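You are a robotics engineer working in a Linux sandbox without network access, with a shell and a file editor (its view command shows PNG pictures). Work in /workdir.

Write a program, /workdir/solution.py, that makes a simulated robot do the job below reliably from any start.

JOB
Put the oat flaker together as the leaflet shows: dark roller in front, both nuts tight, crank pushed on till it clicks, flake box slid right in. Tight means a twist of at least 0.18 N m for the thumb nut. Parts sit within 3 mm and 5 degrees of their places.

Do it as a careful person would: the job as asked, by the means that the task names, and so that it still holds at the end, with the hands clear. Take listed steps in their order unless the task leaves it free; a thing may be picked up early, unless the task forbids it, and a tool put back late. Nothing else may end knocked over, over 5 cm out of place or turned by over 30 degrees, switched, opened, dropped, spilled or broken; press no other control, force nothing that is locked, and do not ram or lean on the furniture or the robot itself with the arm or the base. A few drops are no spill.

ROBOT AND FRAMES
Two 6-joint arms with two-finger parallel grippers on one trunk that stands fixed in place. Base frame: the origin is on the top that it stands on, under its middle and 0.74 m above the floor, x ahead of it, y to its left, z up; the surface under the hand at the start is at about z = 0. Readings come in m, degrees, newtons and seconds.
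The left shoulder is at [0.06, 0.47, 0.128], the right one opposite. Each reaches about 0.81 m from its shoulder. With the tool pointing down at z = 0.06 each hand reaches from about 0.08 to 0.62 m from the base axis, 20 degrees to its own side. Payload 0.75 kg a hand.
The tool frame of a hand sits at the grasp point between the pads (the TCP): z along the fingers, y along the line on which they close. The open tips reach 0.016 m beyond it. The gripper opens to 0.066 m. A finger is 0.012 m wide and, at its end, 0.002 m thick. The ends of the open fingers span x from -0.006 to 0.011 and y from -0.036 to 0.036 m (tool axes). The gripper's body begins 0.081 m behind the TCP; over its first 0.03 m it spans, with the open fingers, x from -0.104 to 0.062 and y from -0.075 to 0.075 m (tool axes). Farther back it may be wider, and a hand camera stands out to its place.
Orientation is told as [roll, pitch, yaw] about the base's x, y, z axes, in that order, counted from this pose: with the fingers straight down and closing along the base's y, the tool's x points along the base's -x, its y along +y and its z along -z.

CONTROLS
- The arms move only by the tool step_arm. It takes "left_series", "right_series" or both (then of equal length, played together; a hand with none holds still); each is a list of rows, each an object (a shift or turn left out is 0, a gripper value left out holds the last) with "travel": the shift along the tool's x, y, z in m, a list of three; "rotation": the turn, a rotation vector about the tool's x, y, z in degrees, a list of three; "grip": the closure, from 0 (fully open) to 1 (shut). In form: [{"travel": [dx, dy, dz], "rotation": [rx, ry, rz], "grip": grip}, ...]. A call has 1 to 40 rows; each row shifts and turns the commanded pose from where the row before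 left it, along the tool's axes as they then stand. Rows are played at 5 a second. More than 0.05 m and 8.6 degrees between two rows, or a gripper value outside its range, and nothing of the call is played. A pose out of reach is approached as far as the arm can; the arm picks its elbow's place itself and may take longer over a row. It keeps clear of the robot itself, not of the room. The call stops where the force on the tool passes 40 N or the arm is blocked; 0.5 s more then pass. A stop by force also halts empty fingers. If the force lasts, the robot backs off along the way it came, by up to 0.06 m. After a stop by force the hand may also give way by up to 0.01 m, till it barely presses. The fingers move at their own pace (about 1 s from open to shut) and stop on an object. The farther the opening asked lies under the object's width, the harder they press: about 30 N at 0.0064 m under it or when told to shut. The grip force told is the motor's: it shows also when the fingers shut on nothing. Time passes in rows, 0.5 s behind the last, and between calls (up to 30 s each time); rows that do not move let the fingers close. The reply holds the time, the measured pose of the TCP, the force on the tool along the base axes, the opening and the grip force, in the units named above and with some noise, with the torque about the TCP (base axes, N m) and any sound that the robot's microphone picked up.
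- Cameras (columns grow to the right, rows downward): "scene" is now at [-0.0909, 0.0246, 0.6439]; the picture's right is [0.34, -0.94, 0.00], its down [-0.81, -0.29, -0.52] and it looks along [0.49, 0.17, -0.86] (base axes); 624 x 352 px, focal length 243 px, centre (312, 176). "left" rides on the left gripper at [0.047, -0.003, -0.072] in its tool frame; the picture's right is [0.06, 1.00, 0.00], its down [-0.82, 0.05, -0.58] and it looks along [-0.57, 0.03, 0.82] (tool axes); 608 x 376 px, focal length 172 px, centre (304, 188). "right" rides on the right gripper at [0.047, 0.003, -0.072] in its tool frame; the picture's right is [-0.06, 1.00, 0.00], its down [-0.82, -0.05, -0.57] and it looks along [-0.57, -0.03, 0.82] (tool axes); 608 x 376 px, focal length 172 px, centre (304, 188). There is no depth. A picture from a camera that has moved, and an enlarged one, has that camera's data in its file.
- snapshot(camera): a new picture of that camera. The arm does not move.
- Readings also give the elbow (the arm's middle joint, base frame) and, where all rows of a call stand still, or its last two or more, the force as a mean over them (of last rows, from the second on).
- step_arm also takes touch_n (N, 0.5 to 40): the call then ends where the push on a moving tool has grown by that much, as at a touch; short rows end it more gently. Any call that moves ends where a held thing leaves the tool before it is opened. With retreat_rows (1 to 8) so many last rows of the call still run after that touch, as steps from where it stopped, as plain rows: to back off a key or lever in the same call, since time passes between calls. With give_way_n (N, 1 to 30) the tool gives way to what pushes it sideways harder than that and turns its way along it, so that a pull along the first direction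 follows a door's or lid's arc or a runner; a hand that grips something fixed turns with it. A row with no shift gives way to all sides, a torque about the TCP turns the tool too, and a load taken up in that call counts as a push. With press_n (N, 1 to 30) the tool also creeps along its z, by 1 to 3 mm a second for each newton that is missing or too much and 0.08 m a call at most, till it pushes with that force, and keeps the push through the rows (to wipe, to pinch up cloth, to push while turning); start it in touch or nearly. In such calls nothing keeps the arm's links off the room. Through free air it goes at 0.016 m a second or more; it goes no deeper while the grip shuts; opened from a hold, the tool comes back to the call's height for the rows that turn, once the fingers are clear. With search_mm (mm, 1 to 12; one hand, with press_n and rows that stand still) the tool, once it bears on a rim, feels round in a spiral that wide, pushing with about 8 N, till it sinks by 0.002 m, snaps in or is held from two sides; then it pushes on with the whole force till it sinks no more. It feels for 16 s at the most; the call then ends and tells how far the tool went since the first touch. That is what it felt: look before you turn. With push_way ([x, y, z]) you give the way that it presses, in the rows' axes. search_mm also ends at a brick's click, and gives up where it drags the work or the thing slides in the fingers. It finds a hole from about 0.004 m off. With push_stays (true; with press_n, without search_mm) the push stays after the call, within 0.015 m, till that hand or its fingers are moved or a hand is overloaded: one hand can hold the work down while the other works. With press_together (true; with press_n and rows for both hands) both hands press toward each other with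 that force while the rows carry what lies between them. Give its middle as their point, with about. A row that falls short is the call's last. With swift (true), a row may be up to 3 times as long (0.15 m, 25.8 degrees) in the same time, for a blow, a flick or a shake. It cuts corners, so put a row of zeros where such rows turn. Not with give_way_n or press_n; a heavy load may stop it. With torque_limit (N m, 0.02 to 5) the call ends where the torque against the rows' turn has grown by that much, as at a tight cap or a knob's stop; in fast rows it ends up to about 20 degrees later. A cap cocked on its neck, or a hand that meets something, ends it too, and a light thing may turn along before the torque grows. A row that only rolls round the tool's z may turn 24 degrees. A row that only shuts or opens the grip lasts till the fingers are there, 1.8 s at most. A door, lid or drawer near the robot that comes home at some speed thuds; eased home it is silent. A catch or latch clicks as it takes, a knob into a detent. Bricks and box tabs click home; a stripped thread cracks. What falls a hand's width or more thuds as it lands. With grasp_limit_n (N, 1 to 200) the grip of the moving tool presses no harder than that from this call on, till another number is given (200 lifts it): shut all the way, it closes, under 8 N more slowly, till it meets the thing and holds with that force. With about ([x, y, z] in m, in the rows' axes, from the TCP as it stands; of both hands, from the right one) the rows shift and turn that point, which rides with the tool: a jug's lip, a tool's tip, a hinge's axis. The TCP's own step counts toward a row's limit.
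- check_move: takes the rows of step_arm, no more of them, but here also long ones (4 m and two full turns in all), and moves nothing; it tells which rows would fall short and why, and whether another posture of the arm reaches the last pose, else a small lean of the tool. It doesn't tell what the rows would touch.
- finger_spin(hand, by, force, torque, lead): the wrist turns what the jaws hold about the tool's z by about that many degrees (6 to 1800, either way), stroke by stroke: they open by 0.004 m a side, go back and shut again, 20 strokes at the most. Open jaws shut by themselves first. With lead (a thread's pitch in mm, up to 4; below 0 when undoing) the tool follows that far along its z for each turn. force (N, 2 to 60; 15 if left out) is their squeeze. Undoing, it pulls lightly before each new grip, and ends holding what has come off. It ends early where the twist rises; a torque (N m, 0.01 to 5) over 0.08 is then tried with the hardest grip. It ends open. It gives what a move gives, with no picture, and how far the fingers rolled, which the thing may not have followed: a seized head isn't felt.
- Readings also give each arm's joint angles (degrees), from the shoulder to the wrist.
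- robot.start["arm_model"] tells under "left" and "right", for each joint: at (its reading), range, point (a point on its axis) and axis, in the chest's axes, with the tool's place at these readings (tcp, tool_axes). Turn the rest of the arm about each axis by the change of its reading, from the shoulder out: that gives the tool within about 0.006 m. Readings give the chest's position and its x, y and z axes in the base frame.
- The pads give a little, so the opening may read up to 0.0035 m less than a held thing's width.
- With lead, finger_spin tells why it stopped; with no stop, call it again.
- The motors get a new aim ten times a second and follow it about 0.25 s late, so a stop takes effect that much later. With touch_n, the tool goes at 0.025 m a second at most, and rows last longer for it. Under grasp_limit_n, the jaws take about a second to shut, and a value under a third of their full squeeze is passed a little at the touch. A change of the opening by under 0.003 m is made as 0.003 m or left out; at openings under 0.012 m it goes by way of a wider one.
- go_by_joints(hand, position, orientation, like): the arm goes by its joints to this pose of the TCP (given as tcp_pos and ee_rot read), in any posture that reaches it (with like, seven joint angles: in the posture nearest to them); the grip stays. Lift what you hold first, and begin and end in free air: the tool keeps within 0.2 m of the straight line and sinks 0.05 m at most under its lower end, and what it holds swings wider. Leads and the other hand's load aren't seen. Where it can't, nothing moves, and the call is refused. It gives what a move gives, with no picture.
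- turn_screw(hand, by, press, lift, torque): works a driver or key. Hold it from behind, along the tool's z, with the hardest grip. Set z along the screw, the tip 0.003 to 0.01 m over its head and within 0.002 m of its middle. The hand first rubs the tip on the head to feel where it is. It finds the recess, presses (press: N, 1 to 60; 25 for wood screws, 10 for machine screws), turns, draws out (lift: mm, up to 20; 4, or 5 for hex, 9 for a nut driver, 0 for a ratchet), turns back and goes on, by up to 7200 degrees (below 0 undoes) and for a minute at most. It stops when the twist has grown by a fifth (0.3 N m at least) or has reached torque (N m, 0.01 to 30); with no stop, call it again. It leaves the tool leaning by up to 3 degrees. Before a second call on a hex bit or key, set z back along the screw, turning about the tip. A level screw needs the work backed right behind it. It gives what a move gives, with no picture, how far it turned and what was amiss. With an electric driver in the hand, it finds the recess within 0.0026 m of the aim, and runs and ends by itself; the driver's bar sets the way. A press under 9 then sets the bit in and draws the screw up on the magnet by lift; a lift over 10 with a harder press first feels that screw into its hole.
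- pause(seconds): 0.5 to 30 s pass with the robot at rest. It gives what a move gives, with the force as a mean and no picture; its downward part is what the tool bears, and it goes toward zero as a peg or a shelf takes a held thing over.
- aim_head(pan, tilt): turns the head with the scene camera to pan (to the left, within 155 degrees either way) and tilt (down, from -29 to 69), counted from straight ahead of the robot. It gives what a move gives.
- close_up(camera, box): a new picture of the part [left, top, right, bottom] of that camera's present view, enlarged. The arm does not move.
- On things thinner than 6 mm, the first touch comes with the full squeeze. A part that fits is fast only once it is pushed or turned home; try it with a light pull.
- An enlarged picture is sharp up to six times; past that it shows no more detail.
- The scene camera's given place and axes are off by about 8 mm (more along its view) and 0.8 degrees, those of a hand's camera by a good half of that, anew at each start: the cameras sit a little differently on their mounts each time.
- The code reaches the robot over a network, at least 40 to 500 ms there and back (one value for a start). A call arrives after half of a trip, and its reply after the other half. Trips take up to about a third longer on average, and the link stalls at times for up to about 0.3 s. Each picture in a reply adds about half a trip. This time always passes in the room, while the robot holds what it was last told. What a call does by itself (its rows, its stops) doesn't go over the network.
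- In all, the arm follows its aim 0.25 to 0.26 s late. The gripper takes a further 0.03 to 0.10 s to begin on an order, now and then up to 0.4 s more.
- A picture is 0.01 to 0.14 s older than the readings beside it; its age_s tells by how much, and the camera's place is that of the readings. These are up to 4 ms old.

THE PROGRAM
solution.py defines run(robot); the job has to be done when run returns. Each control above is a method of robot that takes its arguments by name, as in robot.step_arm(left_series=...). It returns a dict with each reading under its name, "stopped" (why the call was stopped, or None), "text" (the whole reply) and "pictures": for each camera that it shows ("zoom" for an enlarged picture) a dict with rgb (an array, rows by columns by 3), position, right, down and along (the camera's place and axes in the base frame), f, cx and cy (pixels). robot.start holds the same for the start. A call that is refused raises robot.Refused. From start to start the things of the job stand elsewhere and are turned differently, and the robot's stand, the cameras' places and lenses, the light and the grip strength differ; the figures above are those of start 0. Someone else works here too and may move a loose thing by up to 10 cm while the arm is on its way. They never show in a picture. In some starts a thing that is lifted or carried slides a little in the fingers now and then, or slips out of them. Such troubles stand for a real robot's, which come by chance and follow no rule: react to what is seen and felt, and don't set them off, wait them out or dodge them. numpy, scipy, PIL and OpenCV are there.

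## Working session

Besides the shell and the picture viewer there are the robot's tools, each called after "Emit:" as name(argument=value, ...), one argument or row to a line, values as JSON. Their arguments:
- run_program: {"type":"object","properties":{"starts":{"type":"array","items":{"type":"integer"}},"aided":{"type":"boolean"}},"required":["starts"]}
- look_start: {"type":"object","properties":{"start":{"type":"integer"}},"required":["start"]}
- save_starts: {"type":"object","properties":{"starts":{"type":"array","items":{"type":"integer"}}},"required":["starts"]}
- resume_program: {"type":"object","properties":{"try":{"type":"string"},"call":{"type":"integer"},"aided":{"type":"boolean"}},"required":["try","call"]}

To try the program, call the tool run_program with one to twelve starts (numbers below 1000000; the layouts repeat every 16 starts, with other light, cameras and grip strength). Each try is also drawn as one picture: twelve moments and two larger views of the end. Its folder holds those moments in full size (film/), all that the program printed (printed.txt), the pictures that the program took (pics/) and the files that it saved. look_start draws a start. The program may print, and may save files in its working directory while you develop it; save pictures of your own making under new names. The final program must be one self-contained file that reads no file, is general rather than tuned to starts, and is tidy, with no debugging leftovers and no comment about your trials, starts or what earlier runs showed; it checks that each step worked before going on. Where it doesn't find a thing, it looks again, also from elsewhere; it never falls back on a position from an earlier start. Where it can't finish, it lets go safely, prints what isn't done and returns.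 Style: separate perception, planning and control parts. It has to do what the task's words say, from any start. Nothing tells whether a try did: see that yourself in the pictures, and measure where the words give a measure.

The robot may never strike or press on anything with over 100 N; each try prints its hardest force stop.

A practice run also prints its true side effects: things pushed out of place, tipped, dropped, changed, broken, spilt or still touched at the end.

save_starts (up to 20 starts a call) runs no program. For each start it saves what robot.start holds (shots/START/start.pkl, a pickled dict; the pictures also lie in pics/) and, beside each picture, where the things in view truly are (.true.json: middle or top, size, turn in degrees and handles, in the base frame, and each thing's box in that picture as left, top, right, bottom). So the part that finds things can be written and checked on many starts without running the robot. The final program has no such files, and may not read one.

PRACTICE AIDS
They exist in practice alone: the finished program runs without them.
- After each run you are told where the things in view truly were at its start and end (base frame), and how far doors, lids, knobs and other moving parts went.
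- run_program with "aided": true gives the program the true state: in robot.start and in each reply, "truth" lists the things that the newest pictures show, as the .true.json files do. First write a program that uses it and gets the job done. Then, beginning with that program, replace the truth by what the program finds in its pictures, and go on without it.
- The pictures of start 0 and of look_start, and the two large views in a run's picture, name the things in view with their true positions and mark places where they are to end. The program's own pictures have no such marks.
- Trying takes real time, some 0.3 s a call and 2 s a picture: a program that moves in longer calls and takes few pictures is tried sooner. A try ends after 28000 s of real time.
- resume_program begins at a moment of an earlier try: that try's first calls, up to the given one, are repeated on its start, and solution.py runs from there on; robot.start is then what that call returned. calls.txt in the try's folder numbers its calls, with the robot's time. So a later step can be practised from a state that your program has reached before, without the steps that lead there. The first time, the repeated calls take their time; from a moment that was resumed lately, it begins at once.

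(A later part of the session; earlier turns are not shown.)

```bash
cd /workdir && cat src/10_geometry.py src/20_shapes.py
```

```text
import contextlib
import functools
import itertools

import cv2
import numpy as np
from scipy.spatial.transform import Rotation

MM = 0.001
DEG = np.pi / 180
X, Y, Z = np.eye(3)
HANDS = ("left", "right")


class Trouble(Exception):
    """A step did not work out."""


class Mishap(Trouble):
    """A thing has moved or slipped, through no fault of the plan."""


# ======================================================================================
# Geometry: poses are 4 x 4 matrices, twists are (shift, rotation vector)
# ======================================================================================

def turn(vector):
    return Rotation.from_rotvec(vector).as_matrix()


def rotvec(matrix):
    return Rotation.from_matrix(matrix[:3, :3]).as_rotvec()


def pose(place=(0, 0, 0), axes=None):
    T = np.eye(4)
    T[:3, 3] = place
    if axes is not None:
        T[:3, :3] = axes
    return T


def shift(x=0.0, y=0.0, z=0.0):
    """A pure shift, given in millimetres."""
    return pose(np.array([x, y, z], float) * MM)


def spin(axis, degrees):
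    return pose(axes=turn(axis * degrees * DEG))


def inv(T):
    return pose(-T[:3, :3].T @ T[:3, 3], T[:3, :3].T)


def apply(T, points):
    return np.asarray(points) @ T[:3, :3].T + T[:3, 3]


def nudge(T, twist):
    """Shift T and turn it about its own origin, both along the outer frame's axes."""
    return pose(T[:3, 3] + twist[:3], turn(twist[3:]) @ T[:3, :3])


def gap(start, end):
    """The twist that nudges start into end."""
    return np.r_[end[:3, 3] - start[:3, 3], rotvec(end[:3, :3] @ start[:3, :3].T)]


def carry(start, end):
    """The matrix that restates a twist about the point start as one about the point end."""
    M = np.eye(6)
    M[:3, 3:] = np.cross(np.eye(3), end - start).T
    return M


def turned(T):
    """The matrix that restates a twist along T's axes as one along the outer frame's."""
    return np.kron(np.eye(2), T[:3, :3])


def norm(vector):
    return float(np.linalg.norm(vector))


def unit(vector):
    return vector / np.maximum(np.linalg.norm(vector, axis=-1, keepdims=True), 1e-12)


def heading(T):
    """The direction of T's x axis seen from above, in degrees."""
    return np.arctan2(T[1, 0], T[0, 0]) / DEG


def spread(mm, degrees):
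    """Standard deviations of a twist."""
    return np.r_[np.ones(3) * mm * MM, np.ones(3) * degrees * DEG]


# ======================================================================================
# Shapes: every thing is a union of convex pieces; sizes are in millimetres
# ======================================================================================

class Piece:
    """The convex solid between two polygons that have equally many corners."""

    def __init__(self, low, high, stuff):
        low, high = np.array(low, float) * MM, np.array(high, float) * MM
        self.stuff = stuff
        self.corners = np.vstack([low, high])
        count = len(low)
        ahead = np.roll(np.arange(count), -1)
        sides = np.cross(high[ahead] - low, high - low[ahead])
        caps = [np.cross(ring[1] - ring[0], ring[2] - ring[1]) for ring in (low, high)]
        normals = unit(np.vstack([sides, unit(np.array(caps) / MM ** 2)]) / MM ** 2)
        anchors = np.vstack([low, low[:1], high[:1]])
        outward = np.sign(np.sum(normals * (anchors - self.corners.mean(0)), axis=1))
        self.normals = normals * outward[:, None]
        self.offsets = np.sum(self.normals * anchors, axis=1)
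        self.edges = []
        for i, j in enumerate(ahead):
            n = self.normals
            self.edges += [(low[i], low[j], n[i], n[count]), (high[i], high[j], n[i], n[count + 1]),
                           (low[j], high[j], n[i], n[j])]

    def holds(self, points):
        return np.all(points @ self.normals.T <= self.offsets, axis=-1)

    def meets(self, eye, rays, margin):
        """At what multiple of each ray from eye this piece, grown by margin, begins; infinite where the ray misses."""
        room = self.offsets + margin - self.normals @ eye
        rate = rays @ self.normals.T
        with np.errstate(divide="ignore", invalid="ignore"):
            cut = room / rate
        enter = np.where(rate < 0, cut, 0).max(1)
        return np.where(enter < np.where(rate > 0, cut, np.inf).min(1), enter, np.inf)


def at_level(outline, axis, level):
    return np.insert(np.array(outline, float), axis, level, axis=1)


def prism(outline, axis, span, stuff, far_outline=None):
    far = outline if far_outline is None else far_outline
    return Piece(at_level(outline, axis, span[0]), at_level(far, axis, span[1]), stuff)


def oblong(a, b):
    return [(a[0], b[0]), (a[1], b[0]), (a[1], b[1]), (a[0], b[1])]


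def block(x, y, z, stuff):
    return prism(oblong(x, y), 2, z, stuff)


def circle(centre, radius, count=32):
    angles = np.arange(count) * 2 * np.pi / count
    return np.array(centre) + radius * np.c_[np.cos(angles), np.sin(angles)]


def rod(axis, centre, radius, span, stuff):
    return prism(circle(centre, radius, 32 if radius > 5 else 20), axis, span, stuff)


def rim(axis, centre, radius, level, facing, stuff):
    """The edge round a hole in a face whose normal points along facing (+1 or -1) times the axis."""
    ring = at_level(circle(centre, radius, 24), axis, level) * MM
    inward = unit(ring.mean(0) - ring)
    return [(ring[i - 1], ring[i], np.eye(3)[axis] * facing, inward[i], stuff) for i in range(len(ring))]


def opening(x, y, level, stuff):
    """The edge round an oblong opening in a top face."""
    ring = at_level(oblong(x, y), 2, level) * MM
    return [(ring[i - 1], ring[i], Z, unit(ring.mean(0) - (ring[i - 1] + ring[i]) / 2), stuff) for i in range(4)]


def thinned(points, spacing):
    return points[np.unique(np.round(points / spacing), axis=0, return_index=True)[1]]


class Shape:
    """Pieces, and points along those of their edges that can show in a picture."""

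    def __init__(self, pieces, rims=(), spacing=1.0):
        self.pieces = pieces
        self.corners = np.vstack([piece.corners for piece in pieces])
        self.middle = (self.corners.min(0) + self.corners.max(0)) / 2
        self.radius = np.linalg.norm(self.corners - self.middle, axis=1).max()
        self.stuffs = sorted({piece.stuff for piece in pieces})
        edges = [edge + (piece.stuff,) for piece in pieces for edge in piece.edges]
        rows = []
        for index, (a, b, first, second, stuff) in enumerate(edges + list(rims)):
            count = max(1, round(norm(b - a) / (spacing * MM)))
            for part in (np.arange(count) + 0.5) / count:
                rows.append(np.r_[a + part * (b - a), unit(b - a), first, second,
                                  self.stuffs.index(stuff), index >= len(edges)])
        rows = np.array(rows)
        self.skin = thinned(np.vstack([self.corners, rows[:, :3]]), 5 * MM)
        rows = rows[(rows[:, 13] > 0) | self._stands_out(rows[:, :3], rows[:, 3:6], rows[:, 6:9], rows[:, 9:12])]
        self.points, self.tangents, self.first, self.second = np.split(rows[:, :12], 4, axis=1)
        self.stuff = rows[:, 12].astype(int)
        self.sharp = np.sum(self.first * self.second, axis=1) < np.cos(30 * DEG)

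    def _stands_out(self, points, tangents, first, second):
        """Edges that no other piece covers or carries on."""
        covered = np.zeros(len(points), bool)
        for own, other in ((first, second), (second, first)):
            along = unit(np.cross(tangents, own))
            along *= -np.sign(np.sum(along * other, axis=1))[:, None]
            probe = points + 0.3 * MM * along + 0.1 * MM * own
            for piece in self.pieces:
                covered |= piece.holds(probe)
        return ~covered

    def meets(self, eye, rays, margin):
        """Per piece, at what multiple of each ray from eye it begins."""
        return np.array([piece.meets(eye, rays, margin) for piece in self.pieces])

    def hides(self, eye, points, margin):
        return self.meets(eye, points - eye, margin).min(0) < 1

    def distance(self, points):
        """How far the points lie outside the shape, at the least; below 0 inside."""
        return np.min([(points @ piece.normals.T - piece.offsets).max(1) for piece in self.pieces], axis=0)


PLATE_TOP, SLOT_FLOOR, WALL_TOP, BLOCK_TOP, STUD_TOP = 6, 93.2, 140, 152, 168
SLOT_X, WALL_Y, STUD_X = 18.5, 39, 76
AXLE_Z, SHAFT_END, LID, NUT_SEAT, CRANK_SEAT = SLOT_FLOOR + 4.5, 73, 4, 157.7, 56
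MOUTH, CHANNEL = -90, 152
HUB_BACK = -28 * MM * Y
BOX_SEAT = shift(MOUTH + CHANNEL, 0, PLATE_TOP)


def make_body():
    """Origin on the table between the slots; x to the back, the crank's side is -y."""
    pieces = [block((-125, 90), (-70, 70), (0, PLATE_TOP), "wood")]
    for side in ((31, 47), (-47, -31)):
        outlines = [oblong((-90, 90), (PLATE_TOP, SLOT_FLOOR)),
                    [(-13, SLOT_FLOOR), (13, SLOT_FLOOR), (13, WALL_TOP - 6), (10.1, WALL_TOP),
                     (-10.1, WALL_TOP), (-13, WALL_TOP - 6)]]
        for end in (1, -1):
            outlines.append([(24 * end, SLOT_FLOOR), (90 * end, SLOT_FLOOR), (90 * end, WALL_TOP),
                             (26.9 * end, WALL_TOP), (24 * end, WALL_TOP - 6)])
        pieces += [prism(outline, 1, side, "wood") for outline in outlines]
    pieces += [block((-90, -62), (-31, 31), (100, BLOCK_TOP), "wood"),
               block((62, 90), (-31, 31), (PLATE_TOP, BLOCK_TOP), "wood")]
    pieces += [rod(2, (x, 0), 3, (BLOCK_TOP, STUD_TOP), "steel") for x in (-STUD_X, STUD_X)]
    return Shape(pieces, spacing=2.0)


def make_roller(stuff, drives):
    """Origin in the middle of the drum, the shaft along y; the crank's end is -y."""
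    pieces = [rod(1, (0, 0), 18, (-29, 29), stuff), rod(1, (0, 0), 4.5, (-SHAFT_END if drives else -56, 56), "steel")]
    return Shape(pieces + ([rod(1, (0, 0), 8.3, (-55.8, -50), "brass")] if drives else []))


def make_keeper():
    """Origin between the feet, the bar along x."""
    pieces = [block((-30, 30), (-8, 8), (37, 48), "white")]
    for x in (-SLOT_X, SLOT_X):
        leg = [(x - 5, 37), (x - 5, 3.5), (x - 3.8, 0), (x + 3.8, 0), (x + 5, 3.5), (x + 5, 37)]
        pieces.append(prism(leg, 1, (-8, 8), "white"))
    return Shape(pieces)


def make_hopper():
    """Origin under the middle of the lid, the holes along x."""
    mouth = oblong((-36, 36), (-28, 28))
    pieces = [block((-90, 90), (-47, 47), (0, LID), "green"), prism(mouth, 2, (30, 56), "green"),
              prism(oblong((-14, 14), (-14, 14)), 2, (LID, 30), "green", mouth)]
    holes = [edge for x in (-STUD_X, STUD_X) for edge in rim(2, (x, 0), 3.45, LID, 1, "green")]
    return Shape(pieces, holes + opening((-33, 33), (-25, 25), 56, "green"), spacing=1.5)


def make_nut():
    """Origin in the middle of the lower face."""
    chamfer = prism(circle((0, 0), 13), 2, (13.1, 14), "brass", circle((0, 0), 12.1))
    return Shape([rod(2, (0, 0), 13, (4.9, 13.1), "brass"), chamfer, rod(2, (0, 0), 6.8, (0, 4.9), "brass")],
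                 [edge for radius, z, facing in ((4.1, 14, 1), (13, 13.1, 1), (12.1, 4.9, -1), (4, 0, -1))
                  for edge in rim(2, (0, 0), radius, z, facing, "brass")])


def make_crank():
    """Origin in the mouth of the socket, which faces +y; the arm runs along x."""
    return Shape([rod(1, (0, 0), 9.8, (-28, 0), "black"), block((0, 68.5), (-27.5, -22.5), (-6.7, 6.7), "black"),
                  rod(1, (62, 0), 10.1, (-77.5, -27.5), "red")])


def make_box():
    """Origin under the middle of the tray's nose; the knob is at -x."""
    return Shape([block((-150, 0), (-29, 29), (0, 43.5), "wood"), block((-178, -150), (-8, 8), (16, 35), "red")],
                 opening((-145.2, -4.8), (-24.2, 24.2), 43.5, "wood"), spacing=1.5)


def make_rest():
    """The board that the rollers lie on; origin under its middle."""
    return Shape([block((-70, 70), (-40, 40), (0, 12), "wood")], spacing=2.0)


def make_leaflet():
    """Origin in the middle of the lower edge; the sheet leans back along x."""
    sheet = prism([(0, 1), (150, 265), (153, 264), (3, 1)], 1, (-210, 210), "white")
    return Shape([sheet, block((3, 193), (-210, 210), (0, 1), "white")], spacing=5.0)


def make_stand(grow=0):
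    """The robot's own camera mast, with its foot grown by so much, and the feet of its arms."""
    pieces = [rod(2, (0, 0), 52 + grow, (0, 25 + grow), "black"), rod(2, (0, 0), 38 + grow, (25, 70 + grow), "black"),
              prism(circle((0, 0), 28), 2, (70, 500), "black", circle((-80, 0), 28))]
    for y in (470, -470):
        pieces += [rod(2, (60, y), 108, (0, 20), "black"), rod(2, (60, y), 70, (20, 160), "black")]
    return Shape(pieces, spacing=30.0)


FINGER_TIP, PAD_X, FULL_OPENING = 15.5, 3.5, 66


def finger(opening, side, back):
    """The tapering part of a finger in the tool's frame, from back to the tip."""
    tip, slope = np.array([-0.8, 9.0, 0.15, 1.75]), np.array([-0.347, 0.211, 0.093, 0.412])
    ends = [oblong(v[:2], side * (opening / 2 + v[2:])) for v in (tip + slope * (FINGER_TIP - back), tip)]
    return prism(ends[0], 2, (back, FINGER_TIP), "black", ends[1])


def make_fingertips(opening):
    """The straight front parts of the fingers; only their outline shows in a picture."""
    shape = Shape([finger(opening, side, -25) for side in (1, -1)])
    shape.sharp[:] = False
    return shape


@functools.lru_cache(maxsize=None)
def make_hand(opening, whole=True):
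    """The fingers in the tool's frame; whole adds the rail, the cameras and the motor."""
    pieces = []
    for side in (1, -1):
        pieces += [finger(opening, side, -48),
                   block((-23, 25), side * (opening / 2 + np.array([6, 31])), (-81, -45), "black")]
    if whole:
        pieces += [block((-24, 24), (-75, 75), (-111, -81), "black"), block((24, 62), (-13, 13), (-100, -64), "black"),
                   block((-113, -56), (-24, 24), (-140, -94), "black"), block((-60, 32), (-35, 35), (-180, -111), "black")]
    return Shape(pieces, spacing=5.0)


BODY, KEEPER, HOPPER, NUT, CRANK, BOX = make_body(), make_keeper(), make_hopper(), make_nut(), make_crank(), make_box()
DARK_ROLLER, PALE_ROLLER = make_roller("black", True), make_roller("white", False)
REST, LEAFLET, STAND, KEEP_OUT = make_rest(), make_leaflet(), make_stand(), make_stand(9)
HOUSING = np.array([corner for corner in make_hand(FULL_OPENING).corners if corner[2] < -0.05])
```

```bash
cd /workdir && cat src/30_vision.py src/35_search.py
```

```text
# ======================================================================================
# Perception: pictures, colours, and fitting shapes to what the pictures show
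# ======================================================================================

HUES = {"wood": (-63, -26, 0.13), "brass": (-110, -64, 0.15), "red": (-24, 12, 0.38), "green": (-166, -120, 0.16)}


class Picture:
    """A picture with its camera's pose; tint is the table top's colour in that camera."""

    def __init__(self, data, camera=None, tint=None):
        self.f, self.cx, self.cy = data["f"], data["cx"] - 0.5, data["cy"] - 0.5
        self.camera = camera
        if camera is None:
            axes = Rotation.from_matrix(np.c_[data["right"], data["down"], data["along"]]).as_matrix()
            self.camera = pose(data["position"], axes)
        self.rgb = np.asarray(data["rgb"], np.float32)
        self.height, self.width = self.rgb.shape[:2]
        self.smooth = cv2.GaussianBlur(self.rgb, (0, 0), 0.7)
        self.tone = np.log(self.smooth + 25)
        self.valid = np.ones((self.height, self.width), bool)
        self.tint = self.table_colour() if tint is None else tint

    def chroma(self):
        level = np.log(self.smooth + 8)
        return level[..., 0] - level[..., 1], level[..., 2] - level[..., 1], self.smooth[..., 1]

    def table_colour(self):
        red, blue, green = self.chroma()
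        top = (red < -0.2) & (blue > -0.17) & (green > 50)
        return np.median([red[top], blue[top], green[top]], axis=1) if top.sum() > 500 else np.array([-0.37, 0, 110])

    def mask(self, stuff):
        """The pixels that have this stuff's colour, with the table top as the measure of the light."""
        red, blue, green = self.chroma()
        red, blue, light = red - self.tint[0] - 0.35, blue - self.tint[1] + 0.025, green / self.tint[2]
        hue, depth = np.arctan2(blue, red) / DEG, np.hypot(red, blue)
        if stuff in HUES:
            low, high, least = HUES[stuff]
            return (hue > low) & (hue < high) & (depth > least) & (self.smooth.max(2) > 14)
        if stuff == "black":
            return (light < 0.25) | (light < 0.7) & (depth < 0.22)
        return (light > 0.75) & (depth < 0.17)

    def towards(self, point, radius, size):
        """What a camera at the same place would see that has a ball round point fill a square picture."""
        sight = point - self.camera[:3, 3]
        right = unit(np.cross(self.camera[:3, 1], sight))
        axes = np.c_[right, np.cross(unit(sight), right), unit(sight)]
        f = size / 2 * norm(sight) / radius
        grid = np.stack(np.meshgrid(*[(np.arange(size) + 0.5 - size / 2) / f] * 2) + (np.ones((size, size)),), axis=2)
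        pixels = self.project(self.camera[:3, 3] + grid @ axes.T)
        source = cv2.GaussianBlur(self.rgb, (0, 0), 0.35 * self.f / f) if self.f > 1.5 * f else self.rgb
        view = Picture(dict(rgb=sample(source, pixels), f=f, cx=size / 2, cy=size / 2),
                       pose(self.camera[:3, 3], axes), self.tint)
        view.valid = self.shows(pixels)
        return view

    def project(self, points):
        local = apply(inv(self.camera), points)
        depth = np.maximum(local[..., 2:], 1e-3)
        return local[..., :2] / depth * self.f + (self.cx, self.cy)

    def rays(self, pixels):
        flat = (np.asarray(pixels, float) - (self.cx, self.cy)) / self.f
        return np.insert(flat, 2, 1.0, axis=-1) @ self.camera[:3, :3].T

    def on_level(self, pixels, z):
        rays, eye = self.rays(pixels), self.camera[:3, 3]
        return eye + rays * (z - eye[2]) / np.minimum(rays[..., 2:], -1e-3)

    def pixel_size(self, point):
        return max((point - self.camera[:3, 3]) @ self.camera[:3, 2], 0.03) / self.f

    def shows(self, pixels, border=0):
        return np.all((pixels > border) & (pixels < np.array([self.width, self.height]) - 1 - border), axis=-1)

    def outline(self, shape, T, stuff=None, grow=0):
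        """The mask of the pixels that the shape covers."""
        mask = np.zeros((self.height, self.width), np.uint8)
        for piece in shape.pieces:
            if stuff is None or piece.stuff == stuff:
                corners = apply(T, piece.corners)
                if np.max((corners - self.camera[:3, 3]) @ self.camera[:3, 2]) < 0:
                    continue
                pixels = np.clip(self.project(corners), -2e4, 2e4)
                cv2.fillConvexPoly(mask, cv2.convexHull(np.round(pixels * 8).astype(np.int32)), 1, shift=3)
        return cv2.dilate(mask, np.ones((2 * grow + 1,) * 2, np.uint8)) if grow else mask


def sample(image, pixels):
    pixels = pixels.astype(np.float32)
    return cv2.remap(image, pixels[..., 0], pixels[..., 1], cv2.INTER_LINEAR, borderMode=cv2.BORDER_REPLICATE)


def visible_edges(picture, shape, T, screens, most=500):
    """Indices of the shape's edge points that the picture shows; screens are (shape, pose, margin)."""
    eye = apply(inv(T), picture.camera[:3, 3])
    sight = unit(eye - shape.points)
    a, b = np.sum(sight * shape.first, axis=1), np.sum(sight * shape.second, axis=1)
    chosen = np.where(shape.sharp, np.maximum(a, b) > 0.05, a * b < 0)
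    chosen &= np.abs(np.sum(sight * shape.tangents, axis=1)) < 0.97
    local = apply(inv(picture.camera) @ T, shape.points)
    pixels = picture.project(apply(T, shape.points))
    index = np.flatnonzero(chosen & picture.shows(pixels, 3) & (local[:, 2] > 0.02))
    if len(index) > 2 * most:
        index = index[np.linspace(0, len(index) - 1, 2 * most).astype(int)]
    index = index[~shape.hides(eye, shape.points[index] + MM * sight[index], -0.05 * MM)]
    for other, place, margin in screens:
        into = inv(place) @ T
        lifted = shape.points[index] + (MM + max(margin, 0)) * sight[index]
        index = index[~other.hides(apply(into, eye), apply(into, lifted), margin)]
    return index


class Trace:
    """The colour steps that lie across a shape's edges in one picture."""

    def __init__(self, picture, shape, T, screens, reach):
        self.picture = picture
        index = visible_edges(picture, shape, T, screens)
        self.points = shape.points[index]
        self.count = len(index)
        if not self.count:
            return
        self.pixels = picture.project(apply(T, self.points))
        along = unit(picture.project(apply(T, self.points + 1e-4 * shape.tangents[index])) - self.pixels)
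        self.across = np.c_[-along[:, 1], along[:, 0]]
        offsets = np.arange(-reach - 2, reach + 3)
        line = self.pixels[:, None] + offsets[None, :, None] * self.across[:, None]
        tone = sum(sample(picture.tone, line + k * along[:, None]) for k in (-2, -1, 0, 1, 2)) / 5
        step = np.linalg.norm(tone[:, 2:] - tone[:, :-2], axis=2)
        before, here, after = step[:, :-2], step[:, 1:-1], step[:, 2:]
        peak = (here >= before) & (here > after) & (here > 0.04) & picture.shows(line[:, 2:-2])
        self.offsets = offsets[2:-2] + 0.5 * (after - before) / np.maximum(2 * here - before - after, 1e-6)
        self.strength = np.where(peak, here / (here + 0.15), 0)

    def match(self, T, width):
        """Per edge point: how far off the likeliest step lies, its weight, and the rate per twist of T."""
        camera, world = self.picture.camera, apply(T, self.points)
        moved = np.sum((self.picture.project(world) - self.pixels) * self.across, axis=1)
        miss = self.offsets - moved[:, None]
        weight = self.strength * np.exp(-0.5 * (miss / width) ** 2)
        best = np.arange(self.count), weight.argmax(1)
        local = apply(inv(camera), world)
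        pull = np.c_[self.across, -np.sum(self.across * local[:, :2], axis=1) / local[:, 2]]
        pull = (pull * self.picture.f / local[:, 2:]) @ camera[:3, :3].T
        return miss[best], weight[best], np.c_[pull, np.cross(world - T[:3, 3], pull)]


class Fit:
    """A fitted pose, what the pictures alone tell of it, and the share of its edges that were found."""

    def __init__(self, T, information, support, count):
        self.pose, self.information, self.support, self.count = T, information, support, count

    def covariance(self):
        return np.linalg.inv(self.information + np.diag(spread(100, 30) ** -2))


def fit_shape(pictures, shape, guess, doubt, screens=(), widths=(6, 3, 1.5, 1.0), start=None):
    """Move the shape from guess, which is trusted to within doubt, until its edges lie on the pictures'."""
    T = guess if start is None else start
    prior = np.diag(1 / doubt ** 2) if doubt.ndim == 1 else np.linalg.inv(doubt)
    information, found, count = np.zeros((6, 6)), 0, 0
    for width in widths:
        traces = [Trace(picture, shape, T, screens, int(2.5 * width + 2)) for picture in pictures]
        traces = [trace for trace in traces if trace.count]
        for _ in range(5):
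            information, push, found, count = np.zeros((6, 6)), np.zeros(6), 0, 0
            for trace in traces:
                miss, weight, rate = trace.match(T, width)
                found += np.sum((weight > 0) & (np.abs(miss) < 1.5))
                count += trace.count
                weight = weight * min(1.0, 60 / trace.count) / width ** 2
                information += rate.T @ (rate * weight[:, None])
                push += rate.T @ (weight * miss)
            T = nudge(T, np.linalg.solve(information + prior, push + prior @ gap(T, guess)))
    return Fit(T, information, found / max(count, 1), count)


def match_outline(view, shape, poses, screens, slack):
    """Slide the shape's coloured outline, in each of the poses, up to slack pixels over the view.

    Gives (score, pose, pixel shift) for each pose, the best first. A score of 1 means that all of the outline
    has the right colour and nothing round it has."""
    eye, middle = view.camera[:3, 3], apply(poses[0], shape.middle)
    stuffs = [stuff for stuff in shape.stuffs if stuff != "steel"]
    clear, votes = view.valid.copy(), {stuff: view.mask(stuff) for stuff in stuffs}
    for other, place, _ in screens:
        skin = apply(place, other.skin)
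        if skin[:, 2].max() > min(middle[2], eye[2]) and np.linalg.norm(skin - eye, axis=1).min() < norm(middle - eye):
            clear &= view.outline(other, place, grow=1) == 0
        for stuff in set(stuffs) & set(other.stuffs):
            votes[stuff] &= view.outline(other, place, stuff, grow=1) == 0
    votes = {stuff: np.pad((mask & clear).astype(np.float32), slack) for stuff, mask in votes.items()}
    unseen = np.pad((~clear).astype(np.float32), slack, constant_values=1)
    results = []
    for T in poses:
        whole = view.outline(shape, T)
        total, shares = 0, 0
        for stuff in stuffs:
            inner = view.outline(shape, T, stuff)
            ring = cv2.dilate(inner, np.ones((9, 9), np.uint8)) & ~whole
            if inner.sum() < 8:
                continue
            weights = (inner / inner.sum() - ring / max(ring.sum(), 1)).astype(np.float32)
            hidden = cv2.matchTemplate(unseen, (inner / inner.sum()).astype(np.float32), cv2.TM_CCORR)
            share = np.sqrt(inner.sum())
            total += share * cv2.matchTemplate(votes[stuff], weights, cv2.TM_CCORR) / np.sqrt(np.maximum(1 - hidden, 0.2))
            shares += share
        if shares:
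            _, score, _, where = cv2.minMaxLoc(total / shares)
            results.append((score, T, np.array(where) - slack))
    return sorted(results, key=lambda result: -result[0])


def colour_match(picture, shape, T, screens):
    """How far the shape's colours show where they should and not round it (up to 1), and the share of it in view."""
    view = picture.towards(apply(T, shape.middle), 1.2 * shape.radius, 80)
    eye, rays = view.camera[:3, 3], view.rays(np.indices((80, 80))[::-1].reshape(2, -1).T)

    def depths(solid, place, margin):
        return solid.meets(apply(inv(place), eye), rays @ place[:3, :3], margin).reshape(-1, 80, 80)

    own = depths(shape, T, 0)
    whole, front = np.isfinite(own.min(0)), np.array([piece.stuff for piece in shape.pieces])[own.argmin(0)]
    clear, alike = view.valid.copy(), {stuff: np.zeros_like(whole) for stuff in shape.stuffs}
    for other, place, margin in screens:
        for piece, depth in zip(other.pieces, depths(other, place, max(margin, 0))):
            clear &= ~whole | (depth > own.min(0) - 2 * MM)
            if piece.stuff in alike:
                alike[piece.stuff] |= np.isfinite(depth)
    total, shares = 0, 0
    for stuff in set(shape.stuffs) - {"steel"}:
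        inner, mask = whole & clear & (front == stuff), view.mask(stuff)
        ring = (cv2.dilate(inner.astype(np.uint8), np.ones((7, 7), np.uint8)) > 0) & ~whole & clear & ~alike[stuff]
        if inner.sum() > 12:
            total += np.sqrt(inner.sum()) * (mask[inner].mean() - mask[ring].sum() / max(ring.sum(), 20))
            shares += np.sqrt(inner.sum())
    return total / max(shares, 1), (whole & clear).sum() / max(whole.sum(), 1)


def swing(view, pixels):
    """The turn about the camera that moves the middle of the view by so many pixels."""
    return view.camera @ pose(axes=turn(np.array([-pixels[1], pixels[0], 0]) / view.f)) @ inv(view.camera)


def catch(picture, shape, guess, screens):
    """The shape's pose in a picture whose camera may be turned by several degrees from where it is read."""
    view = picture.towards(apply(guess, shape.middle), 1.35 * shape.radius, 120)
    rolls = [view.camera @ spin(Z, roll) @ inv(view.camera) @ guess for roll in range(-9, 10, 3)]
    fits = [fit_shape([picture], shape, swing(view, pixels) @ T, spread(15, 5), screens, (8, 6, 4, 3, 2, 1.5, 1, 1))
            for _, T, pixels in match_outline(view, shape, rolls, screens, 18)[:3]]
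    return max(fits, key=lambda fit: fit.support, default=Fit(guess, np.zeros((6, 6)), 0, 0))


def track(picture, shape, guess, doubt, screens):
    """Fit a shape whose pose is known to within the covariance doubt, searching as widely as that calls for."""
    sizes = np.sqrt(np.diag(doubt))
    play = sizes[:3].max() + 0.5 * sizes[3:].max() * shape.radius
    rough = np.clip(play / picture.pixel_size(apply(guess, shape.middle)), 2, 12)
    fits = [fit_shape([picture], shape, guess, doubt, screens, np.geomspace(rough, 1, 5))]
    if fits[0].support < 0.85:
        fits.append(fit_shape([picture], shape, guess, 4 * doubt, screens, np.geomspace(2.5 * rough, 1, 8)))
    return max(fits, key=lambda fit: fit.support)


def track_nut(picture, guess, doubt, screens, start):
    """Fit a nut in an enlarged picture. Either edge of its chamfer can pass for the other, so try several distances."""
    fits = [fit_shape([picture], NUT, guess, doubt, screens, (9, 6, 4, 2.5, 1.5, 1.2), start)]
    ray = unit(apply(fits[0].pose, 14 * MM * Z) - picture.camera[:3, 3])
    fits += [fit_shape([picture], NUT, guess, doubt, screens, (4, 2.5, 1.5, 1.2), pose(ray * mm * MM) @ fits[0].pose)
             for mm in (-3, 3, -6, 6)]
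    return max(fits, key=lambda fit: fit.support)


def find_mount(data, nominal, opening):
    """Where a hand's camera truly sits in the tool's frame, from the outline of the fingers in its picture."""
    picture, fingers = Picture(data, nominal), make_fingertips(opening)
    dark = (picture.rgb.max(2) < 0.4 * picture.tint[2]).astype(np.float32) - 0.5
    u, v = np.round(picture.project(np.array([PAD_X, 0, FINGER_TIP]) * MM)).astype(int)
    rows, columns, slack = slice(v - 27, v + 48), slice(u - 115, u + 115), 30
    starts = []
    for depth in range(-9, 10, 3):
        T = pose(nominal[:3, 2] * depth * MM)
        inner = picture.outline(fingers, T).astype(np.float32)
        pattern = (2 * inner - cv2.dilate(inner, np.ones((15, 15))))[rows, columns]
        window = dark[rows.start - slack:rows.stop + slack, columns.start - slack:columns.stop + slack]
        _, score, _, where = cv2.minMaxLoc(cv2.matchTemplate(window, pattern, cv2.TM_CCORR))
        across = nominal[:3, :2] @ (np.array(where) - slack) * picture.pixel_size(FINGER_TIP * MM * Z)
        starts.append((score / np.abs(pattern).sum(), pose(across) @ T))
    fits = [fit_shape([picture], fingers, T, spread(4, 0.01), widths=(4, 3, 2, 1.5, 1, 1))
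            for _, T in sorted(starts, key=lambda start: -start[0])[:3]]
    best = max(fits, key=lambda fit: fit.support)
    return inv(best.pose) @ nominal, best.support


# ======================================================================================
# Perception: finding things on the table
# ======================================================================================

TABLE = np.array([[-0.03, -0.56], [0.72, 0.62]])
FLAT = np.array([1, 1, 0.15, 0.15, 0.15, 1])
ON_TABLE = spread(5, 6) * FLAT
CONVINCING = 0.4


class Thing:
    """Something on the table: its shape, the colour that gives it away, and the turn after which it looks the same.

    Rests are the poses in which it lies as a rule, falls those in which it may lie once it has fallen."""

    def __init__(self, name, shape, stuff, period, rests=(np.eye(4),), falls=()):
        self.name, self.shape, self.stuff, self.period = name, shape, stuff, period
        self.rests, self.falls = list(rests), [lying(shape, T) for T in falls]
        self.fixture = shape in (BODY, LEAFLET, REST)
        self.rolls = shape in (DARK_ROLLER, PALE_ROLLER)
        self.mark = next(piece for piece in shape.pieces if piece.stuff == stuff).corners.mean(0)
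        self.pose, self.seated, self.clues, self.failures = None, False, [], []

    def lose(self, near):
        """Forget the pose; near is where to look first."""
        self.pose, self.seated, self.clues = None, False, [near * [1, 1, 0]]

    def play(self):
        """How far it may lie off the pose in which it is first seen; a fallen box may have one end on something."""
        return ON_TABLE + spread([0, 0, 2.5], [2.5, 2.5, 0]) * (self.shape is BOX and bool(self.clues))

    def aloft(self):
        """Whether it is up on the body rather than on the table."""
        return self.pose[2, 3] > 0.06

    def reach(self):
        """The radius round the middle of its coloured patch within which all of it lies, with room to spare."""
        return 1.4 * np.linalg.norm(self.shape.corners - self.mark, axis=1).max() + 0.012


def lying(shape, T):
    """The shape turned by T and set down on the table."""
    return pose(-Z * apply(T, shape.corners)[:, 2].min()) @ T


def make_things():
    rollers = [shift(z=26), shift(z=18)]
    things = [Thing("body", BODY, "wood", 360), Thing("leaflet", LEAFLET, "white", 360),
              Thing("pale roller", PALE_ROLLER, "white", 180, rollers),
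              Thing("dark roller", DARK_ROLLER, "black", 360, rollers),
              Thing("hopper", HOPPER, "green", 180),
              Thing("flake box", BOX, "wood", 360, falls=[spin(X, angle) for angle in (90, -90, 180)]),
              Thing("crank", CRANK, "red", 360, [shift(z=10), shift(z=10) @ spin(X, 180)]),
              Thing("roller rest", REST, "wood", 180)]
    for which in ("first", "second"):
        things += [Thing(which + " keeper", KEEPER, "white", 180, falls=[spin(X, angle) for angle in (90, 180)]),
                   Thing(which + " nut", NUT, "brass", 15, falls=[spin(Y, angle) for angle in (90, 180, 38)])]
    return {thing.name: thing for thing in things}


def on_table(points):
    return np.all((points[..., :2] > TABLE[0]) & (points[..., :2] < TABLE[1]), axis=-1)


def free_mask(picture, stuff, level, screens):
    """Pixels of the stuff's colour that lie over the table and belong to none of the screens."""
    pixels = np.stack(np.meshgrid(np.arange(picture.width), np.arange(picture.height)), axis=2)
    mask = picture.mask(stuff) & on_table(picture.on_level(pixels, level))
    for shape, T, margin in screens:
        mask &= picture.outline(shape, T, grow=int(margin > 0) + 1) == 0
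    return mask


def seeds(picture, thing, screens):
    """Places on the table where patches of the thing's colour show, those of the likeliest size first."""
    rest = thing.rests[0]
    level = apply(rest, thing.mark)[2]
    mask = cv2.morphologyEx(free_mask(picture, thing.stuff, level, screens).astype(np.uint8), cv2.MORPH_CLOSE,
                            np.ones((3, 3), np.uint8))
    _, _, stats, centres = cv2.connectedComponentsWithStats(mask)
    found = []
    for area, centre in zip(stats[1:, cv2.CC_STAT_AREA], centres[1:]):
        place = picture.on_level(centre, level)
        guess = pose(place - apply(rest, thing.mark)) @ rest
        share = area / max(picture.outline(thing.shape, guess, thing.stuff).sum(), 1)
        if area >= 5 and 0.08 < share < 4:
            found.append((abs(np.log(share)), place))
    return [place for _, place in sorted(found, key=lambda seed: seed[0])[:6]]


def match_on_table(picture, thing, rest, seed, screens):
    """The best (score, pose) pairs for the thing lying near the seed."""
    mark = apply(rest, thing.mark)
    seed = picture.on_level(picture.project(seed), mark[2])
    view = picture.towards(seed, thing.reach(), 96)
    yaws = np.arange(0, thing.period if rest is thing.rests[0] else 360, 15 if thing.shape.radius < 0.06 else 7.5)
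    guesses = [pose(seed) @ spin(Z, yaw) @ pose(-mark) @ rest for yaw in yaws]
    return [(score, pose(view.on_level(view.project(seed) + pixels, seed[2]) - seed) @ T)
            for score, T, pixels in match_outline(view, thing.shape, guesses, screens, 20)[:3]]


def merit(picture, shape, fit, screens):
    """How well a fit agrees with the picture, in its edges and in its colours: from 0 to 1."""
    if fit.count < 20:
        return 0
    view = picture.towards(apply(fit.pose, shape.middle), 1.3 * shape.radius, 96)
    colours = match_outline(view, shape, [fit.pose], screens, 0)
    return fit.support * colours[0][0] if colours else 0


def evidence(shape, fit, score):
    """How much of the picture a fit explains. A pose with few edges to show is easily met, and none is in the table."""
    sunk = min(apply(fit.pose, shape.corners)[:, 2].min(), 0) / (2 * MM + 0.06 * shape.radius)
    return score * fit.count * (1 - 0.4 / max(fit.support, 0.4)) * np.exp(-sunk ** 2)


def recognise(picture, thing, rest, seed, screens):
    """(merit, evidence, pose) of the best fit for the thing lying near the seed."""
    results = [(0, 0, None)]
    for score, guess in match_on_table(picture, thing, rest, seed, screens):
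        if score > 0.2:
            rough = np.clip((2 * MM + 0.04 * thing.shape.radius) / picture.pixel_size(seed), 2, 14)
            fit = fit_shape([picture], thing.shape, guess, 1.3 * thing.play(), screens, np.geomspace(rough, 1, 7))
            score = merit(picture, thing.shape, fit, screens)
            results.append((score, evidence(thing.shape, fit, score), fit.pose))
    return max(results, key=lambda result: result[0])


def still_there(picture, thing, screens):
    """False if much of the thing's place is in view and does not have its colour."""
    inner = picture.outline(thing.shape, thing.pose, thing.stuff) > 0
    shown = inner.copy()
    for shape, T, _ in screens:
        if shape is not REST:
            shown &= picture.outline(shape, T, grow=1) == 0
    return shown.sum() <= 0.5 * inner.sum() or picture.mask(thing.stuff)[shown].mean() > 0.3


def fit_standing(picture, shape, seed, upright, doubt, screens):
    """Fit a large thing that stands round the seed, turned by up to 45 degrees from the pose upright."""
    view = picture.towards(seed, 1.3 * shape.radius, 120)
    guesses = [pose(seed) @ spin(Z, yaw) @ pose(-seed) @ upright for yaw in range(-45, 46, 5)]
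    fits = []
    for _, T, pixels in match_outline(view, shape, guesses, screens, 25)[:4]:
        guess = pose(view.on_level(view.project(seed) + pixels, seed[2]) - seed) @ T
        fits.append(fit_shape([picture], shape, guess, doubt, screens, np.geomspace(11, 1, 9)))
    return max(fits, key=lambda fit: fit.support)


def broadest_patch(picture, stuff, level, size, screens):
    """The place over the table round which most of the stuff's colour shows."""
    mask = free_mask(picture, stuff, level, screens).astype(np.float32)
    side = int(size / picture.pixel_size(np.array([0.4, 0, level])))
    return picture.on_level(np.array(cv2.minMaxLoc(cv2.blur(mask, (side, side)))[3]), level)


def levelling(camera, body):
    """The correction to a camera's pose that makes the body, as that camera sees it, stand on the table."""
    eye = camera[:3, 3]
    upright = pose(eye) @ pose(axes=turn(np.cross(body[:3, 2], Z))) @ pose(-eye)
    way = 0.3 * camera[:3, 2] - Z
    return pose(-way * (upright @ body)[2, 3] / way[2]) @ upright
```

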